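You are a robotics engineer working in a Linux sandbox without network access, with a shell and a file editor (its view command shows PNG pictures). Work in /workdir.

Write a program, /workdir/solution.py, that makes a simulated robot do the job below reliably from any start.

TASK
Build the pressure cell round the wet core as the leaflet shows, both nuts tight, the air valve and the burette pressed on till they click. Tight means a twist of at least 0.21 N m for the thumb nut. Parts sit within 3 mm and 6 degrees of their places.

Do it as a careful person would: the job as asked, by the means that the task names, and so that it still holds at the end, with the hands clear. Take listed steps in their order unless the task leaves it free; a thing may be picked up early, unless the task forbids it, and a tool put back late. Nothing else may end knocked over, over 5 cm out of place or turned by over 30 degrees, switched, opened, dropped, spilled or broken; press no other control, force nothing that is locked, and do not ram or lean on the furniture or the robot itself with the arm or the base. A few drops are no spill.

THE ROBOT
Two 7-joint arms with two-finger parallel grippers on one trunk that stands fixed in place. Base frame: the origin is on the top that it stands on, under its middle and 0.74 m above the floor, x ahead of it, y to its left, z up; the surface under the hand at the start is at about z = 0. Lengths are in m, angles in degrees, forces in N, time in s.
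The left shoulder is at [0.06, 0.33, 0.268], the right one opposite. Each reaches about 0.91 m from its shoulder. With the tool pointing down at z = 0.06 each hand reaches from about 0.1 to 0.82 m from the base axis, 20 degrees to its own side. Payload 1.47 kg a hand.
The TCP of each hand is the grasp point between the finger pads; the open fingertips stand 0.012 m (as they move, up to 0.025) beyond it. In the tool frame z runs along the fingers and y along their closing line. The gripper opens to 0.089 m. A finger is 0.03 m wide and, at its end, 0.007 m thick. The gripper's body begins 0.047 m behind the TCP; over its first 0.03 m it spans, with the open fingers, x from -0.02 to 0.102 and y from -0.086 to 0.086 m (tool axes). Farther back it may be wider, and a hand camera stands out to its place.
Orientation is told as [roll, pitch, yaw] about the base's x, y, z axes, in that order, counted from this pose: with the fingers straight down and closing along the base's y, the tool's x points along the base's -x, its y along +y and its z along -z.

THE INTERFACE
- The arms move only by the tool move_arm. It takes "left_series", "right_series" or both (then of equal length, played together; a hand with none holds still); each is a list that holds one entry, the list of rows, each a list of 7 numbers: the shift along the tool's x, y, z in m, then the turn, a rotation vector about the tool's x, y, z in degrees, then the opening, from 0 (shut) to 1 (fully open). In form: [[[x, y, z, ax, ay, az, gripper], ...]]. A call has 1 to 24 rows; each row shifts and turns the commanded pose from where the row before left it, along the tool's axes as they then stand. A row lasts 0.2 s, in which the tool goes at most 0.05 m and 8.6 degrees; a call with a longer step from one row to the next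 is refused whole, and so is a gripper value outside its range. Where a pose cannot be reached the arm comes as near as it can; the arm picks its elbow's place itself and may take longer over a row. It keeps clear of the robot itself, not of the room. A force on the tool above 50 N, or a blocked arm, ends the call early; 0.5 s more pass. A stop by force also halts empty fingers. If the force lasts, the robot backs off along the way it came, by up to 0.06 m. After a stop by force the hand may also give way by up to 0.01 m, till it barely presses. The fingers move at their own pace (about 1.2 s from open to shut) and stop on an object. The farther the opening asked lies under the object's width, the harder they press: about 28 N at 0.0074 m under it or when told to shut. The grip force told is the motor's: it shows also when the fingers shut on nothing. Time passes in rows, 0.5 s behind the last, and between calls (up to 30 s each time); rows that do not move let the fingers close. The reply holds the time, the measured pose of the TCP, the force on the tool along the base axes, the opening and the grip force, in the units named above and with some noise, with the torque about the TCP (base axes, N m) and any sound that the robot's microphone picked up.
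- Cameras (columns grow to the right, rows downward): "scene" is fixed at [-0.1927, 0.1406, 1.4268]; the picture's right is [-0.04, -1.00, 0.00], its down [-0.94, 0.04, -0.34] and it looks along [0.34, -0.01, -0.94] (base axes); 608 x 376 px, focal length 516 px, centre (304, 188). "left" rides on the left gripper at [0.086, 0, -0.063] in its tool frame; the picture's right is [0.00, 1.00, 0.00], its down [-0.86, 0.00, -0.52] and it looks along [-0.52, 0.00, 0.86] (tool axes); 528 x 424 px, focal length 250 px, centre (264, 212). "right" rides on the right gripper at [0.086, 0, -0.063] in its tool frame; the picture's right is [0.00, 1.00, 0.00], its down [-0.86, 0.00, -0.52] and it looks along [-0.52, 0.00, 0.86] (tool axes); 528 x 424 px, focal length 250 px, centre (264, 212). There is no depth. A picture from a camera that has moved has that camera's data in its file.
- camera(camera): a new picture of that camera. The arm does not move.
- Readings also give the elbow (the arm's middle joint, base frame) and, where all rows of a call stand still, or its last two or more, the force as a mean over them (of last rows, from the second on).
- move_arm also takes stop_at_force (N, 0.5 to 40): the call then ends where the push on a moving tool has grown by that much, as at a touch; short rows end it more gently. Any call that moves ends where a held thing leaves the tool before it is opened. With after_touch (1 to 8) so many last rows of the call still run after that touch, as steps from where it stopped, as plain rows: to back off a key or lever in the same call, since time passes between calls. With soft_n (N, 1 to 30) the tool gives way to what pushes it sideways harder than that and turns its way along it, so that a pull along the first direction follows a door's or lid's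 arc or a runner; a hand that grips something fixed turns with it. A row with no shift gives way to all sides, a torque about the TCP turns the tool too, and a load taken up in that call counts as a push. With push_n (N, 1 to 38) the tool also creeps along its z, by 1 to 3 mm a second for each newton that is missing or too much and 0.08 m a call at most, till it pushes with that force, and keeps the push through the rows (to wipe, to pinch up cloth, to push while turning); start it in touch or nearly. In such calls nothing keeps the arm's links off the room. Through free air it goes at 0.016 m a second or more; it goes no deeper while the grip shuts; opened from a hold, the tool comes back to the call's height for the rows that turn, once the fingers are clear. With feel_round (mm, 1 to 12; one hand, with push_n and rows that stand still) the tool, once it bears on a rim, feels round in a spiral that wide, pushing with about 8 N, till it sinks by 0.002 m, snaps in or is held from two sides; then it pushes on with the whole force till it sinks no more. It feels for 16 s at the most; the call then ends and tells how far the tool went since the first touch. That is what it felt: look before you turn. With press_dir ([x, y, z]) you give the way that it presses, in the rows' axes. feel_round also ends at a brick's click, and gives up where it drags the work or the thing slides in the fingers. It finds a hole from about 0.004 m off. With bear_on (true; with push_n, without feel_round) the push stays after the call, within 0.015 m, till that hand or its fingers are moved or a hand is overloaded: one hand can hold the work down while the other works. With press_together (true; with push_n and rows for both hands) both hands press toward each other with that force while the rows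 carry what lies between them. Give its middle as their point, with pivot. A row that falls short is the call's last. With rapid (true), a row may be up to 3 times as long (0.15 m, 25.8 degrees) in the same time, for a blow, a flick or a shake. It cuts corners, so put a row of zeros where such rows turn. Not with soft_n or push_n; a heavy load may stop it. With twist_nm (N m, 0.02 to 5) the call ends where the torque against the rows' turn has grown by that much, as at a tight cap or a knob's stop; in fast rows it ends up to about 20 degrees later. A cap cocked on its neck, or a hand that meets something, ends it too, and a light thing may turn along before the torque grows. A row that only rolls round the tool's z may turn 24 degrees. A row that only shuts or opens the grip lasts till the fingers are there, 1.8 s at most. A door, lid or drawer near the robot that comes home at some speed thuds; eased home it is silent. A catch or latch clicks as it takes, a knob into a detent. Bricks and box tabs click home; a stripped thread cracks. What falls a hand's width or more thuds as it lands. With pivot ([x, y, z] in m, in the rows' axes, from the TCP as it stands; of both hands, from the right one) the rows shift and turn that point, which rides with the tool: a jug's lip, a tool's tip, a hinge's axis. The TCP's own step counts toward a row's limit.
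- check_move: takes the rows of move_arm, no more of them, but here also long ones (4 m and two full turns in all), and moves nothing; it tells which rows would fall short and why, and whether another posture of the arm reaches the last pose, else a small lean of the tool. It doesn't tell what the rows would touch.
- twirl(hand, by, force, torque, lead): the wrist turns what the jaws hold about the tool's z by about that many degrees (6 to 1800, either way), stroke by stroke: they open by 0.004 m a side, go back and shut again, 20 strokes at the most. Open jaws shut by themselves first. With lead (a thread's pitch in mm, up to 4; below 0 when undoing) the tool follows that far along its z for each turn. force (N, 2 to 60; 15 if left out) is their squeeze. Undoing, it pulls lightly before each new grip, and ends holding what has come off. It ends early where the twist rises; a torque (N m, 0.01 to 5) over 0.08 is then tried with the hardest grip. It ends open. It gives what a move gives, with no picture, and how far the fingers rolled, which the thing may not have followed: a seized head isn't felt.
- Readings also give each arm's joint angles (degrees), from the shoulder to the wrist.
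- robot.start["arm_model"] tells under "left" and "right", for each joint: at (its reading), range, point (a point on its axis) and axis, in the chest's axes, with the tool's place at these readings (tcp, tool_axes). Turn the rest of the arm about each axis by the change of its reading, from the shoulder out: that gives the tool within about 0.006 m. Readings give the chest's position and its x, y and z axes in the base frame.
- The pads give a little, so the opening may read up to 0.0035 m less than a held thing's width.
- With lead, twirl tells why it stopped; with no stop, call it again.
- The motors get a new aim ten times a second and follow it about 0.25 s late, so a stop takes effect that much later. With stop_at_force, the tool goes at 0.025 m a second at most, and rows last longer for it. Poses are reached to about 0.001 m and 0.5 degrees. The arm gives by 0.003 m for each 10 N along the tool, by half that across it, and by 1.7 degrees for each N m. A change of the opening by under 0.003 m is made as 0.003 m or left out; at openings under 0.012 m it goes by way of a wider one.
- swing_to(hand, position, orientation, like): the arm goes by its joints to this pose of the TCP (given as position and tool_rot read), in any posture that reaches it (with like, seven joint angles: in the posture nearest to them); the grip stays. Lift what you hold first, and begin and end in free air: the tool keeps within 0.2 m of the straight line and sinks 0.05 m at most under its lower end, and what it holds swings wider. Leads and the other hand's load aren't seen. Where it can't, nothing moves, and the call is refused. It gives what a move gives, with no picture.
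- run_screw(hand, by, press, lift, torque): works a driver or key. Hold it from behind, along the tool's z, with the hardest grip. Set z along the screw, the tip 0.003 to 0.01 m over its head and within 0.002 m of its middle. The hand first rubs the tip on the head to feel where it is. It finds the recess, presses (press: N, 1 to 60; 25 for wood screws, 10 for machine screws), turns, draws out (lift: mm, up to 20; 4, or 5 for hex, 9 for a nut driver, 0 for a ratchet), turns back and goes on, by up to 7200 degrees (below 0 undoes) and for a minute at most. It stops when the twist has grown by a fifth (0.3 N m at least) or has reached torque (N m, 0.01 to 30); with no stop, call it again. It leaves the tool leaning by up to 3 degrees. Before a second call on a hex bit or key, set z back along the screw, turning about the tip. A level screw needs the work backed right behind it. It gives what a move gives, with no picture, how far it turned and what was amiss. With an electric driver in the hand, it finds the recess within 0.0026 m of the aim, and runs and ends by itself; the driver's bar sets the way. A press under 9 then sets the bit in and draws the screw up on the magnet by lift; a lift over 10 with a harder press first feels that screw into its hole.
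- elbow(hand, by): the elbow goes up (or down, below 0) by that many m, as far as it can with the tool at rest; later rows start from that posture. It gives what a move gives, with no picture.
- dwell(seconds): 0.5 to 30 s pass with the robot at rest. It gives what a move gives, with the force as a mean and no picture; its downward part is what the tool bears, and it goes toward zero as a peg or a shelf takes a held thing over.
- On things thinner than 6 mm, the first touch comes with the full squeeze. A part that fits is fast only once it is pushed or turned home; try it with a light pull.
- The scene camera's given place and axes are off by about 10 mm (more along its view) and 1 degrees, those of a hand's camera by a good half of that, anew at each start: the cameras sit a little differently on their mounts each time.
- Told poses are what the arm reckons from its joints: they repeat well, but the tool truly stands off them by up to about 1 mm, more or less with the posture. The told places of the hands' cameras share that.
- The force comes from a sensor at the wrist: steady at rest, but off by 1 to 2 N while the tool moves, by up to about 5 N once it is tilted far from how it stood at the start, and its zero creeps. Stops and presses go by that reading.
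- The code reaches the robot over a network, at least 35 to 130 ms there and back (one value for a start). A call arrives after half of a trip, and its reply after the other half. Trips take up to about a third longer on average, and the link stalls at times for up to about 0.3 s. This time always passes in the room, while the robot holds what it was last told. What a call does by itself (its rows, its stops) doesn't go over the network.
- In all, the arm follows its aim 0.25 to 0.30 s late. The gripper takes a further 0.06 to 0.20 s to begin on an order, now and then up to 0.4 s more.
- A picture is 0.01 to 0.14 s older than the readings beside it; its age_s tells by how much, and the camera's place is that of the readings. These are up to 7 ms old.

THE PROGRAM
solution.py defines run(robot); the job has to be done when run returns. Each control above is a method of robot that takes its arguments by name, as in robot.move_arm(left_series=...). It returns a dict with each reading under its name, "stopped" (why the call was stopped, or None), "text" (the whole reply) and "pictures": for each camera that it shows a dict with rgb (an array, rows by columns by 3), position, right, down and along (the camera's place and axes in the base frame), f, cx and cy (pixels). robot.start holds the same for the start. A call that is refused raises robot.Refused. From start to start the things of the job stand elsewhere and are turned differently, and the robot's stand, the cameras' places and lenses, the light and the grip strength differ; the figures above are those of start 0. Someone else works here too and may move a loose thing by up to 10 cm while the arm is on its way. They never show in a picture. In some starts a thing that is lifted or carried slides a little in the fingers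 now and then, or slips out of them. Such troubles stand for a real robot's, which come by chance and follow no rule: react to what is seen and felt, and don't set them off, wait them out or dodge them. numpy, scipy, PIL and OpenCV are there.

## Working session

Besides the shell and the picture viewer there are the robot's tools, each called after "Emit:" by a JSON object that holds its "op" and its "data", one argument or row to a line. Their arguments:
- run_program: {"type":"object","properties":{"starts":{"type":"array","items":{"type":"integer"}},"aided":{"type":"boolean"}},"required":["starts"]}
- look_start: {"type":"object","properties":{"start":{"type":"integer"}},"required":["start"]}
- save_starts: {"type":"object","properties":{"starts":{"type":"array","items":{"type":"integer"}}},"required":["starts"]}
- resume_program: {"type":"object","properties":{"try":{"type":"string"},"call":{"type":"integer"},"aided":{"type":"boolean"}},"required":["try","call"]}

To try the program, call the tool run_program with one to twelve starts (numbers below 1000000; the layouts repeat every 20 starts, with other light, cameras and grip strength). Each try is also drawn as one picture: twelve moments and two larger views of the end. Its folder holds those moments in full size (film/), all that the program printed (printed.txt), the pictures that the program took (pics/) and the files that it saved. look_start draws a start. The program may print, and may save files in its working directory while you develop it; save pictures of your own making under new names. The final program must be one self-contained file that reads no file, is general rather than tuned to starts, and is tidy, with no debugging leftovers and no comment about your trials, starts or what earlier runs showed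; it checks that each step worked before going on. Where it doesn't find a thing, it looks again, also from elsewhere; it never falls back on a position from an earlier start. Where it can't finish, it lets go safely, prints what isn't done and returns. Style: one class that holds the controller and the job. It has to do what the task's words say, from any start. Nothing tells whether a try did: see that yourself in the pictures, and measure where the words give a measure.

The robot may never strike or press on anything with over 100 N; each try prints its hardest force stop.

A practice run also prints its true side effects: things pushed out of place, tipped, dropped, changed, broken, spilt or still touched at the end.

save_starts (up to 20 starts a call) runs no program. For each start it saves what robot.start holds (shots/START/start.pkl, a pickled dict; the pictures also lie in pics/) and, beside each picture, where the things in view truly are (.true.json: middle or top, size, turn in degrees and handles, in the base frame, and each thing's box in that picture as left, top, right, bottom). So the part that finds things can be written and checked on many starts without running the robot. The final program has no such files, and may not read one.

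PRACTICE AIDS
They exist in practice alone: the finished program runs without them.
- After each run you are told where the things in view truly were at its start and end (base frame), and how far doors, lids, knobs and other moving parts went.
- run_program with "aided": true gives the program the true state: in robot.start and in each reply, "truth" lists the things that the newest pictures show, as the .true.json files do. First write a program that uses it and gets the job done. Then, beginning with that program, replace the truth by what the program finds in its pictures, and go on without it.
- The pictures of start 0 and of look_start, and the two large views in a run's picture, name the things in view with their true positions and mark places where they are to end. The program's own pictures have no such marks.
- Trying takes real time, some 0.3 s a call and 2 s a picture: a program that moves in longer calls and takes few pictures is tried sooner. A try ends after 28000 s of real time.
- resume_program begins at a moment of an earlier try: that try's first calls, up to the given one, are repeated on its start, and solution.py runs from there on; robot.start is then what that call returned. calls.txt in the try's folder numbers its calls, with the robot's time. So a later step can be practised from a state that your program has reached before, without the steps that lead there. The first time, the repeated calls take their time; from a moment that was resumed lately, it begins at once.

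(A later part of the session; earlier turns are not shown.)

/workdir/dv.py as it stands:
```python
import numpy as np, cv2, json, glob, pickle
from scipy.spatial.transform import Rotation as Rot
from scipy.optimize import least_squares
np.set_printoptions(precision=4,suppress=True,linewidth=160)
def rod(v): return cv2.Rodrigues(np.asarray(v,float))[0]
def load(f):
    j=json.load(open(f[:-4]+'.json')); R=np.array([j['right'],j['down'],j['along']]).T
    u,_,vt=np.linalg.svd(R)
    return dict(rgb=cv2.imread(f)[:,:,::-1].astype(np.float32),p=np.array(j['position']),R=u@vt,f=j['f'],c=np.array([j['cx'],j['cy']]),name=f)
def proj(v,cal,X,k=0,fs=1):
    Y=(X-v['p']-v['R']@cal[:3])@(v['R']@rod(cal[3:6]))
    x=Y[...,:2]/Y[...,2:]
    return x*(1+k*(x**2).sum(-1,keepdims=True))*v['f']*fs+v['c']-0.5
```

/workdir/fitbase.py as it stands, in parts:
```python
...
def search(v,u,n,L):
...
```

```bash
cd /workdir; ls; ls src runs; wc -l src/*.py; cat src/a_head.py src/d_init.py
```

```text
a.py
base0.npy
circ.py
dv.py
exp1.py
exp2.py
fitbase.py
lib0.py
lib1.py
lm.py
mont.py
pics
pr.sh
run.py
runs
sheet.py
shots
solution.py
src
start0
t1.py
v
runs:
002_start1
003_start0
004_start8
005_start0
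006_start0
007_start0
008_start0
009_start0
010_start0
011_start0
012_start0
013_start0
014_start0
015_start0
016_start20
016_start21
017_start40
017_start41
017_start42
017_start43
017_start44
017_start45
017_start46
017_start47
017_start48
017_start49

src:
a_head.py
b_geom.py
c_move.py
d_init.py
e_plan.py
fake.py
t2.py
x_collect.py
   93 src/a_head.py
  188 src/b_geom.py
  153 src/c_move.py
   35 src/d_init.py
   46 src/e_plan.py
   25 src/fake.py
   11 src/t2.py
   68 src/x_collect.py
  619 total
"""Builds the pressure cell round the wet core, in the order of the leaflet.

Poses are 4x4 matrices in the base frame. A shape is a list of solids in its
own frame, and a body is a (pose, shape) pair. The same shapes serve to find
things in pictures and to keep the arms clear of them.
"""
from collections import namedtuple
from itertools import product
from types import SimpleNamespace

import cv2
import numpy as np
from scipy.spatial.transform import Rotation

Solid = namedtuple("Solid", "middle half bore")


def box(x0, x1, y0, y1, z0, z1):
    low, high = np.array([x0, y0, z0], float), np.array([x1, y1, z1], float)
    return Solid((low + high) / 2, abs(high - low) / 2, None)


def tube(radius, z0, z1, bore=0.0, x=0.0):
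    return box(x - radius, x + radius, -radius, radius, z0, z1)._replace(bore=bore)


def pose(x=0.0, y=0.0, z=0.0, yaw=0.0, pitch=0.0, roll=0.0):
    result = np.eye(4)
    result[:3, :3] = Rotation.from_euler("xyz", [roll, pitch, yaw], degrees=True).as_matrix()
    result[:3, 3] = x, y, z
    return result


def nudge(step):
    """The pose of a shift and a rotation vector."""
    result = np.eye(4)
    result[:3, :3] = Rotation.from_rotvec(step[3:]).as_matrix()
    result[:3, 3] = step[:3]
    return result


def carry(frame, points):
    return points @ np.swapaxes(frame[..., :3, :3], -1, -2) + frame[..., None, :3, 3]


def length(vectors):
    return np.linalg.norm(vectors, axis=-1)


def heading(vector):
    return np.degrees(np.arctan2(vector[1], vector[0]))


def wrap(degrees):
    return (degrees + 180) % 360 - 180


inverse = np.linalg.inv

HANDS = ("left", "right")
DOWN = pose(pitch=180)
FULL_OPENING = 0.0889
STUD_X, STUD_TOP, PORT_X = 0.0475, 0.127, 0.106

POST = [tube(0.046, 0, 0.04), box(-0.04, 0.04, -0.03, 0.03, 0.04, 0.085),
        box(-0.125, 0.055, -0.026, 0.026, 0.085, 0.115), box(-0.02, 0.016, -0.017, 0.017, 0.115, 1.2)]
BASE = [box(-0.075, 0.1355, -0.05, 0.05, 0, 0.008),
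        box(-0.063, 0.063, -0.0385, 0.0385, 0.008, 0.034),
        tube(0.013, 0.008, 0.026, x=PORT_X), tube(0.005, 0.026, 0.037, x=PORT_X),
        tube(0.003, 0.034, STUD_TOP, x=STUD_X), tube(0.003, 0.034, STUD_TOP, x=-STUD_X),
        box(-0.099, -0.075, -0.012, 0.012, 0, 0.006), box(0.1355, 0.1595, -0.012, 0.012, 0, 0.006)]
SHEET = [box(-0.21, 0.21, 0, 0.282, -0.002, 0)]
SHEET_POSES = [pose(yaw=yaw) @ pose(y=-0.0965, roll=70) for yaw in (0, 180)]

# pinch: height on the axis that the pads take; low: how far over the foot the fingertips stay;
# wall: how far off the axis a ring is taken; width: the opening on it; seats: (x, z) of its foot on the base.
Kind = namedtuple("Kind", "name shape pinch low wall width seats")
DISC = Kind("porous disc", [tube(0.0265, 0, 0.011)], 0.008, 0.0045, 0, 0.053, [(0, 0.030)])
SLEEVE = Kind("seal sleeve", [tube(0.030, 0, 0.015, 0.027)], 0.012, 0.0085, 0.0266, 0.007, [(0, 0.034)])
CORE = Kind("wet core", [tube(0.0265, 0, 0.050)], 0.036, 0.024, 0, 0.053, [(0, 0.041)])
COLLAR = Kind("seal collar", [tube(0.030, 0, 0.013, 0.022)], 0.011, 0.0085, 0.0234, 0.013, [(0, 0.0825)])
HEAD = Kind("cell head", [tube(0.0295, 0, 0.012), tube(0.014, 0.012, 0.026), tube(0.005, 0.026, 0.036),
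                          tube(0.0105, 0, 0.012, 0.0036, STUD_X), tube(0.0105, 0, 0.012, 0.0036, -STUD_X),
                          box(-0.04, 0.04, -0.007, 0.007, 0.0004, 0.0116)], 0.02, 0.0135, 0, 0.028, [(0, 0.096)])
SPACER = Kind("spacer", [tube(0.010, 0, 0.010, 0.0035)], 0.007, 0.0015, 0, 0.020,
              [(STUD_X, 0.108), (-STUD_X, 0.108)])
NUT = Kind("thumb nut", [tube(0.0137, 0, 0.016, 0.003)], 0.010, 0.003, 0, 0.027,
           [(STUD_X, 0.118), (-STUD_X, 0.118)])
VALVE = Kind("air valve", [tube(0.011, 0, 0.028), tube(0.006, 0.028, 0.033), tube(0.0033, 0.033, 0.045)],
             0.024, 0.008, 0, 0.022, [(0, 0.122)])
BURETTE = Kind("burette", [tube(0.013, 0, 0.018), tube(0.009, 0.018, 0.12), tube(0.011, 0.12, 0.128)],
               0.085, 0.068, 0, 0.017, [(PORT_X, 0.028)])
KINDS = (DISC, SLEEVE, CORE, COLLAR, HEAD, SPACER, NUT, VALVE, BURETTE)


class CellBuilder:
    """The controller and the job."""

    def __init__(self, robot):
        self.robot, self.reply = robot, robot.start
        self.chest = np.array(robot.start["chest position"], float)
        self.arms = {}
        for hand, side in zip(HANDS, (1, -1)):
            model = robot.start["arm_model"][hand]
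            self.arms[hand] = SimpleNamespace(
                model=model, side=side, shoulder=self.chest + model["point"][1], aim=self.tool(hand),
                opening=min(self.width(hand), FULL_OPENING), load=None,
                mount=inverse(self.tool(hand)) @ self.camera_pose(robot.start["pictures"][hand]))
        self.base = self.leaflet = None
        self.floor = 0.28
        self.walls, self.parts, self.views = [], [], []

    @staticmethod
    def camera_pose(picture):
        result = pose(*picture["position"])
        axes = np.transpose([picture["right"], picture["down"], picture["along"]])
        result[:3, :3] = Rotation.from_matrix(axes).as_matrix()
        return result

    def bodies(self, without=()):
        """What stands on the table, as far as it is known."""
        result = [(part.pose, part.shape) for part in self.parts
                  if part.pose is not None and not any(part is skipped for skipped in without)]
        if self.base is not None:
            result.append((self.base, BASE))
        if self.leaflet is not None:
            result += [(self.leaflet @ side, SHEET) for side in SHEET_POSES]
        return result
```

```bash
cd /workdir; cat src/b_geom.py src/c_move.py src/e_plan.py
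```

```text
    # ------------------------------------------------------------ geometry

    @staticmethod
    def distance(points, bodies):
        """Signed distance from each point to the nearest of the bodies."""
        nearest = np.full(points.shape[:-1], 1.0)
        for frame, shape in bodies:
            local = (points - frame[:3, 3]) @ frame[:3, :3]
            reach = max(length(solid.middle) + length(solid.half) for solid in shape)
            near = length(local) < reach + 0.15
            local, least = local[near], nearest[near]
            for middle, half, bore in shape:
                out = abs(local - middle)
                if bore is None:
                    out -= half
                else:
                    radius = length(out[:, :2])
                    side = np.maximum(radius - half[0], bore - radius if bore else -1)
                    out = np.stack([side, out[:, 2] - half[2]], -1)
                least = np.minimum(least, length(np.maximum(out, 0)) + np.minimum(out.max(-1), 0))
            nearest[near] = least
        return nearest

    @staticmethod
    def hidden(eye, points, bodies, grow=-0.0003):
        """Tells for each point whether a body, grown by so much, hides it from the eye."""
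        result = np.zeros(points.shape[:-1], bool)
        for frame, shape in bodies:
            origin = (eye - frame[:3, 3]) @ frame[:3, :3]
            ray = (points - eye) @ frame[:3, :3] + 1e-12
            flat = (ray[..., :2] ** 2).sum(-1)
            for middle, half, bore in shape:
                start = origin - middle
                a, b = (-half - grow - start) / ray, (half + grow - start) / ray
                enter = np.maximum(np.minimum(a, b).max(-1), 0)
                leave = np.minimum(np.maximum(a, b).min(-1), 1)
                if bore is not None:
                    closest = -(ray[..., :2] @ start[:2]) / flat
                    miss = start[:2] @ start[:2] - closest ** 2 * flat
                    outer, inner = (np.sqrt(np.maximum(r * r - miss, 0) / flat)
                                    for r in (half[0] + grow, max(bore - grow, 0) if bore else 0))
                    enter, leave = np.maximum(enter, closest - outer), np.minimum(leave, closest + outer)
                    leave[(enter > closest - inner) & (leave < closest + inner)] = -1
                result |= enter < leave
        return result

    @staticmethod
    def balls(shape):
        """Rows of (x, y, z, radius) that roughly fill a shape."""
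        rows = []
        for middle, half, bore in shape:
            radius = half.min()
            spans = [np.linspace(radius - h, h - radius, int(np.ceil(1.2 * (h / radius - 1))) + 1) for h in half]
            rows += [[*(middle + at), radius] for at in product(*spans)
                     if bore is None or np.hypot(*at[:2]) <= half[0] - radius + 0.002]
        return np.array(rows)

    @staticmethod
    def fingertip(opening):
        """How far the fingertips stand beyond the TCP."""
        return np.sqrt(0.055 ** 2 - (opening / 2 - 0.009) ** 2) - 0.03

    def finger_shape(self, opening):
        pad, tip = opening / 2, self.fingertip(opening)
        return [solid for side in (-1, 1) for solid in (
            box(-0.015, 0.015, side * pad, side * (pad + 0.007), tip - 0.016, tip),
            box(-0.015, 0.015, side * pad, side * (pad + 0.0135), tip - 0.055, tip - 0.014),
            box(-0.016, 0.016, side * (pad + 0.006), side * (pad + 0.028), tip - 0.07, tip - 0.042),
            box(-0.016, 0.016, side * (pad + 0.012), side * (pad + 0.045), -0.085, -0.042))]

    def hand_shape(self, hand, opening):
        x, y, z = self.arms[hand].mount[:3, 3]
        return self.finger_shape(opening) + [
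            box(-0.023, 0.023, -0.052, 0.052, -0.1, -0.047), box(-0.038, 0.038, -0.04, 0.04, -0.17, -0.085),
            box(-0.058, -0.03, -0.019, 0.019, -0.122, -0.08), box(0.03, x, -0.012, 0.012, -0.14, -0.1),
            box(x - 0.025, x + 0.025, y - 0.025, y + 0.025, z - 0.045, z + 0.012)]

    # ---------------------------------------------------------- kinematics

    def chain(self, hand, joints):
        """Tool poses, joint axes and points on these axes for rows of joint angles."""
        model = self.arms[hand].model
        turn = np.tile(np.eye(3), (len(joints), 1, 1))
        shift = np.tile(self.chest, (len(joints), 1))
        axes, points = [], []
        for axis, point, angle in zip(model["axis"], model["point"], np.radians(joints - model["at"]).T):
            axes.append(turn @ axis)
            points.append(turn @ point + shift)
            turn = Rotation.from_rotvec(axes[-1] * angle[:, None]).as_matrix() @ turn
            shift = points[-1] - turn @ point
        tool = np.tile(np.eye(4), (len(joints), 1, 1))
        tool[:, :3, :3] = turn @ np.transpose(model["tool_axes"])
        tool[:, :3, 3] = turn @ model["tcp"] + shift
        return tool, np.stack(axes, 1), np.stack(points, 1)

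    def postures(self, hand, goals, seeds=None):
        """Joint angles with the elbow up for each tool pose; NaN where there are none."""
        arm, goals = self.arms[hand], np.array(goals)
        low, high = np.transpose(arm.model["range"])
        result = np.full((len(goals), 7), np.nan)
        for forearm in (0, 70, -70) if seeds is None else (None,):
            todo = np.isnan(result[:, 0]) & ((not forearm) | (goals[:, 2, 2] > -0.99))
            goal = goals[todo]
            if not len(goal):
                continue
            if seeds is None:
                wrist = goal[:, :3, 3] - 0.25 * goal[:, :3, 2] - arm.shoulder
                joints = np.tile([0.0, 0, 0, 110, forearm, 70, 0], (len(goal), 1))
                joints[:, 0] = -arm.side * heading(wrist.T)
                twist = np.swapaxes(self.chain(hand, joints)[0], 1, 2)[:, :3, :3] @ goal[:, :3, :3]
                joints[:, 6] = heading(twist[:, :2, 1].T) - 90
                joints[:, 6] *= -arm.side
            else:
                joints = np.nan_to_num(seeds)
            for _ in range(30):
                tool, axes, points = self.chain(hand, joints)
                turn = Rotation.from_matrix(goal[:, :3, :3] @ np.swapaxes(tool[:, :3, :3], 1, 2)).as_rotvec()
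                error = np.hstack([goal[:, :3, 3] - tool[:, :3, 3], 0.3 * turn])
                if length(error).max() < 2e-4:
                    break
                slope = np.concatenate([np.cross(axes, tool[:, None, :3, 3] - points), 0.3 * axes], -1)
                slope[:, 2] = 0
                step = slope @ np.linalg.solve(np.swapaxes(slope, 1, 2) @ slope + 1e-4 * np.eye(6), error[..., None])
                joints += np.degrees(step[..., 0] / np.maximum(abs(step).max(1) / 0.5, 1))
            if seeds is None:
                joints = wrap(joints)
            good = (length(error) < 1e-3) & (joints > low + 4).all(1) & (joints < high - 4).all(1)
            good &= joints[:, 3] > 28
            result[np.flatnonzero(todo)[good]] = joints[good]
        return result

    def arm_balls(self, hand, joints, opening, load=None):
        """Ball middles for each posture, and radii, from the arm's foot out to the fingers and their load."""
        tool, axes, points = self.chain(hand, joints)
        side, along = self.arms[hand].side, tool[:, :3, 2]
        shoulder, elbow, wrist, flange = (points[:, i] for i in (1, 3, 5, 6))
        upper = (points[:, 2] - shoulder) / 0.293
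        fore = axes[:, 4] * np.sign((axes[:, 4] * (wrist - elbow)).sum(1))[:, None]
        bulge1, bulge3, bulge5 = -0.07 * side * axes[:, 1], 0.075 * side * axes[:, 3], 0.055 * side * axes[:, 5]
        links = [(shoulder * [1, 1, 0], shoulder, 6, 0.052),
                 (shoulder + bulge1, shoulder + bulge1 + 0.12 * upper, 3, 0.05),
                 (shoulder + 0.14 * upper, shoulder + 0.24 * upper, 3, 0.05),
                 (elbow, elbow + bulge3, 2, 0.046),
                 (wrist - 0.25 * fore + bulge3, wrist - 0.25 * fore, 2, 0.046),
                 (wrist - 0.2 * fore, wrist - 0.15 * fore, 2, 0.044),
                 (wrist - 0.1 * fore + bulge5, wrist + bulge5, 3, 0.04),
                 (wrist, flange - 0.11 * along, 2, 0.046),
                 (flange - 0.06 * along, flange + 0.06 * along, 4, 0.042)]
        gripper = self.balls(self.hand_shape(hand, opening))
        middles = [np.linspace(a, b, count, axis=1) for a, b, count, _ in links] + [carry(tool, gripper[:, :3])]
        radii = [np.full(count, radius) for _, _, count, radius in links] + [gripper[:, 3]]
        if load:
            filling = self.balls(load[1])
            middles.append(carry(tool @ load[0], filling[:, :3]))
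            radii.append(filling[:, 3])
        return np.concatenate(middles, 1), np.concatenate(radii)

    @staticmethod
    def ball_gap(middles, radii, other_middles, other_radii):
        squares = ((middles ** 2).sum(-1)[..., None] + (other_middles ** 2).sum(-1)[..., None, :]
                   - 2 * middles @ np.swapaxes(other_middles, -1, -2))
        return (np.sqrt(np.maximum(squares, 0)) - radii[:, None] - other_radii).min((-1, -2))

    def clearance(self, hand, joints, opening, load=None, without=(), other_arm=True, floor=0.0):
        """The least gap to the room, the things and the robot itself in each posture; -1 for none.

        Down at the work, where no floor is given, the fingers' gaps count threefold.
        """
        result = np.full(len(joints), -1.0)
        valid = ~np.isnan(joints).any(1)
        if not valid.any():
            return result
        middles, radii = self.arm_balls(hand, joints[valid], opening, load)
        moving, slim = middles[:, 6:], radii[6:] < 0.009
        gaps = self.distance(moving, self.bodies(without) + [(np.eye(4), POST)])
        for normal, offset in self.walls:
            gaps = np.minimum(gaps, offset - moving[..., :2] @ normal)
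        gaps[:, 6:] = np.minimum(gaps, moving[..., 2] - floor + 0.05 * slim)[:, 6:]
        gaps -= radii[6:]
        gaps[:, slim] *= 1 if floor else 3
        own = self.ball_gap(middles[:, 18:], radii[18:], middles[:, :12], radii[:12])
        other = self.other(hand)
        other_middles, other_radii = self.arm_balls(other, self.joints(other)[None], self.arms[other].opening)
        count = len(other_radii) if other_arm else 6
        foreign = self.ball_gap(middles, radii, other_middles[0, :count], other_radii[:count])
        result[valid] = np.minimum(gaps.min(1), np.minimum(own, foreign - 0.01))
        return result

    # -------------------------------------------------------------- motion

    @staticmethod
    def other(hand):
        return HANDS[hand == "left"]

    def read(self, hand, name):
        return np.array(self.reply[f"{hand}_{name}"], float)

    def tool(self, hand):
        roll, pitch, yaw = self.read(hand, "tool_rot")
        return pose(*self.read(hand, "position"), yaw, pitch, roll) @ DOWN

    def joints(self, hand):
        return self.read(hand, "joint angles")

    def rows_to(self, hand, goal, step, start=None):
        arm = self.arms[hand]
        change = inverse(arm.aim if start is None else start) @ goal
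        turn = Rotation.from_matrix(change[:3, :3]).as_rotvec()
        count = int(np.ceil(max(length(change[:3, 3]) / step, np.degrees(length(turn)) / 8, 1)))
        shifts = Rotation.from_rotvec(-np.outer(np.arange(count) / count, turn)).apply(change[:3, 3] / count)
        return [[*shift, *np.degrees(turn / count), arm.opening / FULL_OPENING] for shift in shifts]

    def play(self, hand, rows, **options):
        """Runs rows and returns why they were stopped, or None."""
        for first in range(0, len(rows), 24):
            series = [np.array(rows[first:first + 24], float).tolist()]
            self.reply = self.robot.move_arm(**{hand + "_series": series}, **options)
            if self.reply["stopped"]:
                break
        return self.reply["stopped"]

    def move(self, hand, goal, step=0.04, force=None, rest=0):
        """Takes the tool straight to a pose; True if it got there, False if it was stopped."""
        arm = self.arms[hand]
        rows = self.rows_to(hand, goal, step) + [[0] * 6 + [arm.opening / FULL_OPENING]] * rest
        stopped = self.play(hand, rows, **({"stop_at_force": force} if force else {}))
        reached, way = self.tool(hand), goal[:3, 3] - arm.aim[:3, 3]
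        if stopped and "row's line" in self.reply["text"] and length(way) > 1e-4:
            goal = pose(*way * ((reached - goal)[:3, 3] @ way) / (way @ way)) @ goal
        elif stopped:
            goal = reached
        astray = length((reached - goal)[:3, 3]) > 0.005 or abs(reached - goal).max() > 0.04
        arm.aim = reached if astray else goal
        return not (stopped or astray)

    def grip(self, hand, opening):
        """Sets the fingers and returns the opening that they come to."""
        arm = self.arms[hand]
        arm.opening = float(np.clip(opening, 0, FULL_OPENING))
        if self.play(hand, [[0] * 6 + [arm.opening / FULL_OPENING]]):
            arm.aim = self.tool(hand)
        return self.width(hand)

    def width(self, hand):
        return float(self.read(hand, "gripper_width"))

    def swing(self, hand, joints, goal=None):
        goal = self.chain(hand, joints[None])[0][0] if goal is None else goal
        angles = Rotation.from_matrix((goal @ DOWN)[:3, :3]).as_euler("xyz", degrees=True)
        try:
            self.reply = self.robot.swing_to(hand=hand, position=goal[:3, 3].tolist(), orientation=angles.tolist(),
                                             like=joints.tolist())
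        except self.robot.Refused:
            return False
        arrived = not self.reply["stopped"] and length((self.tool(hand) - goal)[:3, 3]) < 0.005
        self.arms[hand].aim = goal if arrived else self.tool(hand)
        return arrived

    def routes(self, hand, end):
        """Yields lists of postures that lead to the end through free air, the short ones first."""
        arm, start = self.arms[hand], self.joints(hand)
        load, known = arm.load and (arm.load.grasp, arm.load.shape), {}

        def gaps(joints):
            return self.clearance(hand, joints, self.width(hand), load, [arm.load], floor=self.floor)

        def free(i, j):
            if (i, j) not in known:
                count = int(abs(nodes[j] - nodes[i]).max() / 5) + 3
                sag = 0.1 * np.minimum(np.arange(count), np.arange(count)[::-1]) / count
                found = gaps(np.linspace(nodes[i], nodes[j], count))
                known[i, j] = (found > np.minimum(0.025, min(found[0], found[-1]) - 0.004 + 0.3 * sag)).all()
            return known[i, j]

        nodes = np.array([start, end])
        if free(0, 1):
            yield [end]
        tools = self.chain(hand, nodes)[0]
        raised = self.postures(hand, [pose(z=z) @ tool for z in (0.08, 0.17) for tool in tools], np.tile(nodes, (2, 1)))
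        folded = [[bearing, shoulder, 0, elbow, 0, 180 - shoulder - elbow, roll]
                  for bearing in np.linspace(start[0], end[0], 3) for roll in np.linspace(start[6], end[6], 3)
                  for shoulder, elbow in ((-35, 120), (-10, 95), (5, 70))]
        vias = np.vstack([raised, folded])
        nodes = np.vstack([nodes, vias[gaps(vias) > 0.02]])
        inner = range(2, len(nodes))
        paths = [(0, i, 1) for i in inner] + [(0, i, j, 1) for i in inner for j in inner if i != j]
        paths.sort(key=lambda path: length(np.diff(nodes[list(path)], axis=0)).sum() + 60 * len(path))
        for path in paths[:250]:
            if all(free(i, j) for i, j in zip(path, path[1:])):
                yield list(nodes[list(path[1:])])

    def travel(self, hand, joints, goal=None):
        """Swings the arm to a posture; False where no way is found or the arm is stopped."""
        for _, route in zip(range(4), self.routes(hand, joints)):
            before = self.joints(hand)
            if all(self.swing(hand, via) for via in route[:-1]) and self.swing(hand, joints, goal):
                return True
            if abs(self.joints(hand) - before).max() > 1:
                break
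        return False

    def make_room(self, hand, postures):
        """Parks the other arm, if need be, so that this one can take these postures."""
        idle = self.other(hand)
        arm = self.arms[idle]
        postures = np.vstack([postures, np.linspace(self.joints(hand), postures[-1], 10)])
        busy = self.arm_balls(hand, postures, FULL_OPENING)
        busy = busy[0][:, busy[1] > 0.01], busy[1][busy[1] > 0.01]

        def gap(joints):
            middles, radii = self.arm_balls(idle, joints[None], arm.opening)
            return self.ball_gap(*busy, middles[0, 6:], radii[6:]).min()

        present = gap(self.joints(idle))
        if present > 0.09:
            return
        rests = np.array([[bearing, shoulder, 0, elbow, 0, 180 - shoulder - elbow, self.joints(idle)[6]]
                          for bearing in range(-120, 41, 20)
                          for shoulder, elbow in ((-45, 135), (-25, 125), (0, 110), (-10, 95), (15, 85))])
        room = self.clearance(idle, rests, arm.opening)
        merit = np.minimum([gap(joints) for joints in rests], 0.16) + np.minimum(room, 0.06)
        merit -= 1e-4 * abs(rests - self.joints(idle)).max(1) + (room < 0.03)
        for best in np.argsort(-merit)[:4]:
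            if room[best] >= 0.03 and gap(rests[best]) > present + 0.015 and self.travel(idle, rests[best]):
                return

    def view_pose(self, hand, target, distance, bearing, slant):
        """The tool pose from which the hand's camera looks at a point."""
        camera = pose(*target, bearing, -slant) @ DOWN @ pose(z=-distance, yaw=90)
        return camera @ inverse(self.arms[hand].mount)

    def go_view(self, hand, goals):
        """Brings the tool to the first of these poses that it can reach in free air."""
        joints = self.postures(hand, goals)
        clear = self.clearance(hand, joints, self.arms[hand].opening, other_arm=False, floor=self.floor) > 0.03
        for best in np.flatnonzero(clear)[:3]:
            self.make_room(hand, joints[best][None])
            if self.travel(hand, joints[best], goals[best]):
                return True
        return False

    # ------------------------------------------------------------ planning

    @staticmethod
    def lying(part):
        return abs(part.pose[2, 2]) < 0.5

    def grasp_pose(self, part, yaw, tilt):
        """The tool pose that takes a part from this side, leaning by tilt about the closing line."""
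        kind = part.kind
        pinch = carry(part.pose, np.array([[0, 0, kind.pinch]]))[0]
        depth = pinch[2] - (0.002 if self.lying(part) else part.pose[2, 3] + kind.low)
        cos, sin = np.cos(np.radians(tilt)), abs(np.sin(np.radians(tilt)))
        aside = max(0.015 - depth / (cos + sin), 0) * min(abs(tilt) / 15, 1)
        along = self.fingertip(kind.width) - (depth - (0.015 - aside) * sin) / cos
        return pose(*pinch, yaw, tilt) @ DOWN @ pose(np.sign(tilt) * aside, -kind.wall, -along)

    @staticmethod
    def wide(kind):
        """The opening with which the fingers come round a part."""
        return kind.width + (0.015 if kind.wall else 0.014)

    def lifts(self, tool, kind):
        """Heights over a tool pose: a look at the work, and where the arm may swing with the part."""
        return 0.06, max(0.17 + kind.low + 0.025 - tool[2, 3], 0.08)

    def rate(self, hand, tools, kind, opening, without=()):
        """For tool poses at the work: a merit (below 0 where they won't do) and the postures over them."""
        joints = self.postures(hand, tools)
        stages = [joints]
        gaps = self.clearance(hand, joints, opening, None, without, False)
        joints[gaps < 0.001] = np.nan
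        alive = gaps >= 0.001
        if not alive.any():
            return np.full(len(tools), -1.0), np.stack([joints] * 4, 1)
        for heights in np.transpose([(0.025, *self.lifts(tool, kind)) for tool in tools]):
            joints = np.full_like(joints, np.nan)
            joints[alive] = self.postures(hand, [pose(z=z) @ tool for z, tool in zip(heights[alive], np.array(tools)[alive])],
                                          stages[-1][alive])
            gaps = np.minimum(gaps, self.clearance(hand, joints, opening, None, without, False))
            stages.append(joints)
        stages = np.stack(stages, 1)
        strain = (np.maximum(55 - stages[..., 3], 0) + np.maximum(stages[..., 3] - 160, 0)
                  + np.maximum(abs(stages[..., 6]) - 150, 0) + np.maximum(20 - abs(stages[..., 5]), 0)).max(1)
        merit = 1 + np.minimum(gaps, 0.025) / 0.025 - np.nan_to_num(strain) / 100
        return np.where(gaps >= 0.001, merit, -1.0), stages
```

```bash
cd /workdir; cat src/x_collect.py src/fake.py; cat fitbase.py; cat shots/0/pics/*scene.true.json | head -150
```

```text
import pickle
np.set_printoptions(precision=4,suppress=True,linewidth=160)
class Spy:
    def __init__(s,r): s.r=r;s.start=r.start;s.Refused=r.Refused
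    def __getattr__(s,n):
        f=getattr(s.r,n)
        def g(**k):
            try: return f(**k)
            except s.r.Refused as e:
                print('   REFUSED',n,{a:np.round(b,2) if isinstance(b,list) else b for a,b in k.items() if 'series' not in a},e);raise
        return g
def run(robot):
    robot=Spy(robot)
    c=CellBuilder(robot);LOG=[];TR={}
    def note(r):
        T=r['truth'];T=T['things'] if isinstance(T,dict) else T
        for t in T: TR[(t['name'],round(t['centre'][0],2),round(t['centre'][1],2))]=t
        return T
    def snap(h,tag):
        r=robot.camera(camera=h);LOG.append((h,tag,{k:v for k,v in c.reply.items() if k not in('pictures','truth','text')},r['pictures'][h],note(r)))
    note(robot.start)
    L=[t for t in TR.values() if t['name']=='leaflet'][0]
    c.leaflet=pose(*L['centre'][:2],0,L['yaw'])
    back=c.leaflet[:2,1];c.walls=[(back,back@c.leaflet[:2,3]+0.11)]
    for h,target,bearing,slant in (('right',(0.42,0.08),70,15),('right',(0.13,-0.14),170,10),('left',(0.55,0.28),-60,15),('left',(0.28,0.48),-120,10),('left',(0.2,0.15),-150,10)):
        t=c.reply['clock'];ok=c.go_view(h,[c.view_pose(h,(*target,0),0.47,bearing+d,slant) for d in (0,30,-30,60,-60)]);print('survey',h,target,ok,c.joints(h),round(c.reply['clock']-t,1));snap(h,'survey')
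    c.floor=0.16
    for t in TR.values():
        for k in KINDS:
            if k.name==t['name']:
                x,y,z=t['centre']
                P=pose(x,y,t['foot_top_z'][0],t['yaw']) if t['tilt']<45 else pose(x,y,z,t['yaw'],90)@pose(z=-0.0225)
                c.parts.append(SimpleNamespace(kind=k,shape=k.shape,pose=P))
    print(len(c.parts),'parts')
    gx,gy=np.meshgrid(np.arange(-0.1,0.9,0.004),np.arange(-0.4,0.7,0.004));G=np.stack([gx,gy,0*gx+0.008],-1);vote=0*gx
    for h,tag,r,p,T in LOG:
        C=c.camera_pose(p);Y=(G-C[:3,3])@C[:3,:3];u=(Y[...,:2]/Y[...,2:]*p['f']+[p['cx'],p['cy']]).astype(np.float32)
        im=p['rgb'].astype(float);m=((im[...,2]>1.3*im[...,0]+8)&(im[...,2]>1.15*im[...,1])).astype(np.float32)
        vote+=cv2.remap(m,u[...,0],u[...,1],1)
    m=cv2.morphologyEx((vote>1.2).astype(np.uint8),cv2.MORPH_CLOSE,np.ones((9,9)));n,lab,st,cen=cv2.connectedComponentsWithStats(m);k=1+st[1:,4].argmax()
    (x,y),(a,b),ang=cv2.minAreaRect(np.c_[gx[lab==k],gy[lab==k]].astype(np.float32));ang+=90*(b>a)
    if np.cos(np.radians(ang-L['yaw']))<0: ang+=180
    c.base=pose(x,y,0,ang)@pose(-0.03);print('base',c.base[:2,3],ang,a,b)
    mid=(c.base@pose(0.03,0,0.03))[:3,3]
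    for h in HANDS:
        az=heading(mid-c.arms[h].shoulder)
        for d,slant,dist in ((60,30,0.29),(140,10,0.27),(220,40,0.33),(300,28,0.29)):
            t=c.reply['clock'];ok=c.go_view(h,[c.view_pose(h,mid,dist+e,az+d+dd,s) for e in (0,0.06) for s in (slant,20,40) for dd in (0,20,-20)]);print('cal',h,ok,c.joints(h),round(c.reply['clock']-t,1))
            if ok: snap(h,'cal')
    hand='right'
    for part in sorted(c.parts,key=lambda p:KINDS.index(p.kind) if 0 else [k.name for k in KINDS].index(p.kind.name)):
        opts=[]
        for h in HANDS:
            if c.lying(part): ax=heading(part.pose[:3,2]);gs=[(ax,35),(ax+180,-30),(ax,45),(ax+180,-20)]
            else: gs=[(y,0) for y in range(0,360,15)]
            tools=[c.grasp_pose(part,*g) for g in gs];m,st=c.rate(h,tools,part.kind,c.wide(part.kind),[part])
            opts+=[(mm-0.1*(h!=hand)-abs(s[3]-c.joints(h)).max()/1500,h,g,T,s) for mm,g,T,s in zip(m,gs,tools,st) if mm>0]
        opts.sort(key=lambda o:-o[0]);done=False;t=c.reply['clock']
        for mm,h,g,T,s in opts[:4]:
            c.make_room(h,s);l1,l2=c.lifts(T,part.kind)
            if not c.travel(h,s[3],pose(z=l2)@T): print('  no travel',h,g,round(mm,2),s[3].round(0),c.joints(h),c.joints(c.other(h)),c.clearance(h,s[3:],0.03,floor=c.floor));continue
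            c.grip(h,c.wide(part.kind))
            rows=c.rows_to(h,pose(z=l1)@T,0.04)+c.rows_to(h,T,0.02,pose(z=l1)@T);tx=robot.check_move(**{h+'_series':[np.array(rows).tolist()]})['text']
            if 'every row' not in tx: print('  check',h,g,round(mm,2),tx[:150]);continue
            c.move(h,pose(z=l1)@T,rest=2);snap(h,'look '+part.kind.name);c.move(h,pose(z=l2)@T);hand=h;done=True;break
        print(part.kind.name,part.pose[:2,3],len(opts),{h:sum(o[1]==h for o in opts) for h in HANDS},(round(mm,2),h,g) if done else 'FAILED',round(c.reply['clock']-t,1))
    pickle.dump((LOG,list(TR.values()),{k:v for k,v in robot.start.items()}),open('log.pkl','wb'))
import pickle,time,numpy as np,sys
class Fake:
    class Refused(Exception): pass
    def __init__(s,start,pics,G):
        s.start=start;s.st=dict(start);s.pics=pics;s.G=G;s.c=G['CellBuilder'](s)
    def set(s,h,q):
        T=s.c.chain(h,q[None])[0][0];s.st=dict(s.st)
        s.st[h+'_position']=T[:3,3];s.st[h+'_tool_rot']=s.G['Rotation'].from_matrix((T@s.G['DOWN'])[:3,:3]).as_euler('xyz',degrees=True);s.st[h+'_joint angles']=q;s.st['stopped']=None;s.c.reply=s.st
    def swing_to(s,hand,position,orientation,like):
        s.set(hand,np.array(like));s.st['clock']+=2.5;return s.st
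    def move_arm(s,**k):
        for h in ('left','right'):
            if h+'_series' in k:
                T=s.c.tool(h)
                for r in k[h+'_series'][0]: T=T@s.G['nudge'](np.r_[r[:3],np.radians(r[3:6])])
                q=s.c.postures(h,[T],s.c.joints(h)[None])[0]
                if np.isnan(q).any(): print('FAKE short');q=s.c.joints(h)
                s.set(h,q);s.st[h+'_gripper_width']=r[6]*0.0889
        return s.st
    def check_move(s,**k): return {'text':'every row is in reach'}
    def camera(s,camera): return {'pictures':{camera:s.pics.pop(0) if s.pics else s.start['pictures'][camera]},'truth':s.start['truth']}
if __name__=='__main__':
    G={};exec(open('/workdir/solution.py').read(),G)
    LOG,TR,start=pickle.load(open(sys.argv[1]+'/log.pkl','rb'));start['truth']=TR
    G['run'](Fake(start,[l[3] for l in LOG],G))
from dv import *
import sys
from scipy.ndimage import map_coordinates
names='x y yaw a1 a2 b t c d h r s H sr px pr ph nr nh cx2'.split()
G0=dict(x=0.420,y=0.1746,yaw=np.radians(-135),a1=0.074,a2=0.137,b=0.05,t=0.006,c=0.063,d=0.0385,h=0.034,r=0.028,s=0.047,H=0.145,sr=0.003,px=0.113,pr=0.0125,ph=0.026,nr=0.004,nh=0.038,cx2=0.063)
def contour(g,cam):
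    Rz=rod([0,0,g['yaw']]);o=np.array([g['x'],g['y'],0]);e=(cam-o)@Rz
    out=[]
    def seg(a,b,n,tag,lo=0.06,hi=0.94):
        a=np.array(a);b=np.array(b);t=np.linspace(lo,hi,n)[:,None];out.append((a+(b-a)*t,np.tile(b-a,(n,1)),tag))
    def circ(x,r,z,n,tag):
        t=np.arange(n)*2*np.pi/n;out.append((np.c_[x+r*np.cos(t),r*np.sin(t),0*t+z],np.c_[-np.sin(t),np.cos(t),0*t],tag))
    def box(x0,x1,y,z0,z1,tag,top):
        for sg in(1,-1):
            near=sg*e[1]>y
            seg([x0,sg*y,z0 if near else z1],[x1,sg*y,z0 if near else z1],20,tag)
            if near and top: seg([x0,sg*y,z1],[x1,sg*y,z1],20,tag+'top')
        for x,near in((x0,e[0]<x0),(x1,e[0]>x1)):
            z=z0 if near else z1
            seg([x,-y,z],[x,-0.016,z],5,tag);seg([x,y,z],[x,0.016,z],5,tag)
            if near and top: seg([x,-y,z1],[x,y,z1],10,tag+'top')
    box(-g['a1'],g['a2'],g['b'],0,g['t'],'plate',0)
    box(-g['c'],g['cx2'],g['d'],g['t'],g['h'],'block',1)
    circ(0,g['r'],g['h'],30,'recess')
    circ(g['px'],g['pr'],g['ph'],16,'port')
    circ(g['px'],g['nr'],g['nh'],8,'nip')
    for sg in (1,-1):
        x=sg*g['s'];u=np.array([-e[1],e[0]-x,0]);u/=np.linalg.norm(u)
        for k in(1,-1): seg([x,0,g['h']]+k*u*g['sr'],[x,0,g['H']]+k*u*g['sr'],14,'stud')
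        w=np.array([u[1],-u[0],0]);out.append((np.array([[x,0,g['H']]-w*g['sr']]*3),np.array([u]*3),'tip'))
    X=np.vstack([a for a,b,c in out]);T=np.vstack([b for a,b,c in out]);tags=sum([[c]*len(a) for a,b,c in out],[])
    return X@Rz.T+o,T@Rz.T,np.array(tags)
def search(v,u,n,L):
    s=np.arange(-L-1,L+1.01,0.25);t=np.c_[-n[:,1],n[:,0]]
    pts=u[:,None,None]+s[None,:,None,None]*n[:,None,None]+np.array([-1,0,1])[None,None,:,None]*t[:,None,None]
    pr=np.stack([map_coordinates(v['rgb'][:,:,c],[pts[...,1],pts[...,0]],order=1,mode='nearest').mean(2) for c in range(3)],-1)
    d=np.linalg.norm(pr[:,8:]-pr[:,:-8],axis=-1);s=s[4:-4]
    k=(d*np.exp(-0.5*(s/L)**2)).argmax(1);
    w=np.maximum(d-0.6*d[np.arange(len(k)),k][:,None],0)*(np.abs(s[None]-s[k][:,None])<1.6)
    ok=(d.max(1)>10)&(u>3).all(1)&(u[:,0]<524)&(u[:,1]<420)&(pr.max(2).min(1)>0)
    ok&=~((u[:,1]>275)&(np.abs(u[:,0]-264)>80))
    return (w*s).sum(1)/(w.sum(1)+1e-9),ok
def fit(V,x,free,Ls):
    for L in Ls:
        obs=[];g=dict(zip(names,x[6:]))
        for v in V:
            X,T,tg=contour(g,v['p']);u=proj(v,x,X);t=proj(v,x,X+T*1e-4)-u;n=np.c_[t[:,1],-t[:,0]];n/=np.linalg.norm(n,axis=1,keepdims=True)
            s,ok=search(v,u,n,L);obs.append((u+n*s[:,None],n,ok&((L<4)|np.isin(tg,['plate','block']))))
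        def res(y):
            z=x.copy();z[free]=y;g=dict(zip(names,z[6:]))
            return np.concatenate([(((proj(v,z,contour(g,v['p'])[0])-u)*n).sum(1))[ok] for v,(u,n,ok) in zip(V,obs)]+[(z-x)*100])
        r=least_squares(res,x[free],loss='cauchy',f_scale=L/6,x_scale=0.001,max_nfev=12);x=x.copy();x[free]=r.x
        print(L,np.median(np.abs(r.fun)))
    return x
def draw(V,x,out,sc=2):
    g=dict(zip(names,x[6:]));ims=[]
    for v in V:
        im=cv2.resize(v['rgb'].astype(np.uint8),None,fx=sc,fy=sc,interpolation=cv2.INTER_CUBIC)
        u=(proj(v,x,contour(g,v['p'])[0])+0.5)*sc-0.5
        for p in u: cv2.circle(im,(int(round(p[0])),int(round(p[1]))),1,(255,0,255),-1)
        ims.append(im[100*sc:360*sc,80*sc:400*sc])
    cv2.imwrite(out,np.vstack([np.hstack(ims[i:i+3]) for i in range(0,len(ims),3)])[:,:,::-1])
if __name__=='__main__':
    V=[load(f) for f in sorted(glob.glob('runs/005_start0/pics/*_left.png'))[1:11]]
    x=np.r_[0.0001,-0.0076,0.0039,0.0061,-0.0034,0.0067,[G0[n] for n in names]]
    x=fit(V,x,[6,7,8],[10,8,6])
    x=fit(V,x,list(range(16)),[6,5,4])
    x=fit(V,x,list(range(len(x))),[3.9,3.9,3,3,2,2])
    print(x[:6],{n:round(float(a),4) for n,a in zip(names,x[6:])});np.save('base0.npy',x)
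    draw(V[1:7],x,'v/m.png')
{"time_s": 0.0, "things": [{"name": "porous disc", "centre": [0.224, 0.134, 0.006], "size": [0.053, 0.053, 0.011], "yaw": 146.0, "tilt": 0, "foot_top_z": [0.0, 0.011], "box": [288, 212, 307, 231]}, {"name": "seal sleeve", "centre": [0.362, 0.457, 0.008], "size": [0.06, 0.06, 0.015], "yaw": -158.0, "tilt": 0, "foot_top_z": [0.0, 0.015], "box": [175, 176, 195, 190]}, {"name": "wet core", "centre": [0.564, 0.235, 0.025], "size": [0.053, 0.053, 0.05], "yaw": -22.0, "tilt": 0, "foot_top_z": [0.0, 0.05], "box": [250, 100, 269, 124]}, {"name": "seal collar", "centre": [0.727, 0.204, 0.007], "size": [0.06, 0.06, 0.013], "yaw": 145.0, "tilt": 0, "foot_top_z": [0.0, 0.013], "box": [260, 60, 279, 78]}, {"name": "cell head", "centre": [0.469, 0.087, 0.018], "size": [0.116, 0.059, 0.036], "yaw": 92.0, "tilt": 0, "foot_top_z": [0.0, 0.036], "box": [291, 132, 330, 152]}, {"name": "spacer", "centre": [0.159, -0.078, 0.005], "size": [0.02, 0.02, 0.01], "yaw": 176.0, "tilt": 0, "foot_top_z": [0.0, 0.01], "box": [370, 237, 377, 245]}, {"name": "spacer", "centre": [0.109, 0.219, 0.005], "size": [0.02, 0.02, 0.01], "yaw": -148.0, "tilt": 0, "foot_top_z": [0.0, 0.01], "box": [264, 258, 272, 266]}, {"name": "air valve", "centre": [0.285, 0.247, 0.011], "size": [0.022, 0.022, 0.045], "yaw": -129.0, "tilt": 90, "foot_top_z": [0.0, 0.022]}, {"name": "burette", "centre": [0.319, -0.134, 0.064], "size": [0.026, 0.026, 0.128], "yaw": 134.0, "tilt": 0, "foot_top_z": [0.0, 0.128], "box": [384, 168, 399, 191]}, {"name": "thumb nut", "centre": [0.202, 0.023, 0.008], "size": [0.028, 0.028, 0.016], "yaw": -122.0, "tilt": 0, "foot_top_z": [0.0, 0.016], "box": [332, 221, 342, 232]}, {"name": "thumb nut", "centre": [0.243, -0.042, 0.008], "size": [0.028, 0.028, 0.016], "yaw": -68.0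, "tilt": 0, "foot_top_z": [0.0, 0.016], "box": [354, 207, 364, 217]}, {"name": "leaflet", "centre": [0.532, -0.123, 0.133], "size": [0.42, 0.193, 0.265], "yaw": -130.0, "tilt": 0, "foot_top_z": [0.0, 0.265], "box": [305, 19, 473, 184]}]}
```

```bash
cd /workdir; cat > lm2.py <<'E'
import pickle,sys,re,numpy as np,cv2
run,rx,cols,sc=sys.argv[1],sys.argv[2],int(sys.argv[3]),float(sys.argv[4])
LOG,TR,start=pickle.load(open(run+'/log.pkl','rb'))
LOG=[(h,'start',None,start['pictures'][h],None) for h in ('left','right','scene')]+LOG
ims=[]
for h,tag,r,p,T in LOG:
    if re.search(rx,tag):
        im=cv2.resize(np.array(p['rgb']).astype(np.uint8),(528,424))
        im=cv2.resize(im,None,fx=sc,fy=sc,interpolation=cv2.INTER_AREA if sc<1 else cv2.INTER_CUBIC)
        cv2.putText(im,h[0]+' '+tag,(3,14),0,0.5,(255,255,0),1);ims.append(im)
while len(ims)%cols: ims.append(ims[0]*0)
cv2.imwrite('v/m.png',np.vstack([np.hstack(ims[i:i+cols]) for i in range(0,len(ims),cols)])[:,:,::-1])
E
python lm2.py runs/017_start40 'start|survey' 3 1; cp v/m.png v/m1.png; python lm2.py runs/017_start43 'start|survey' 3 1; cp v/m.png v/m2.png
```

```text
(no output)
```

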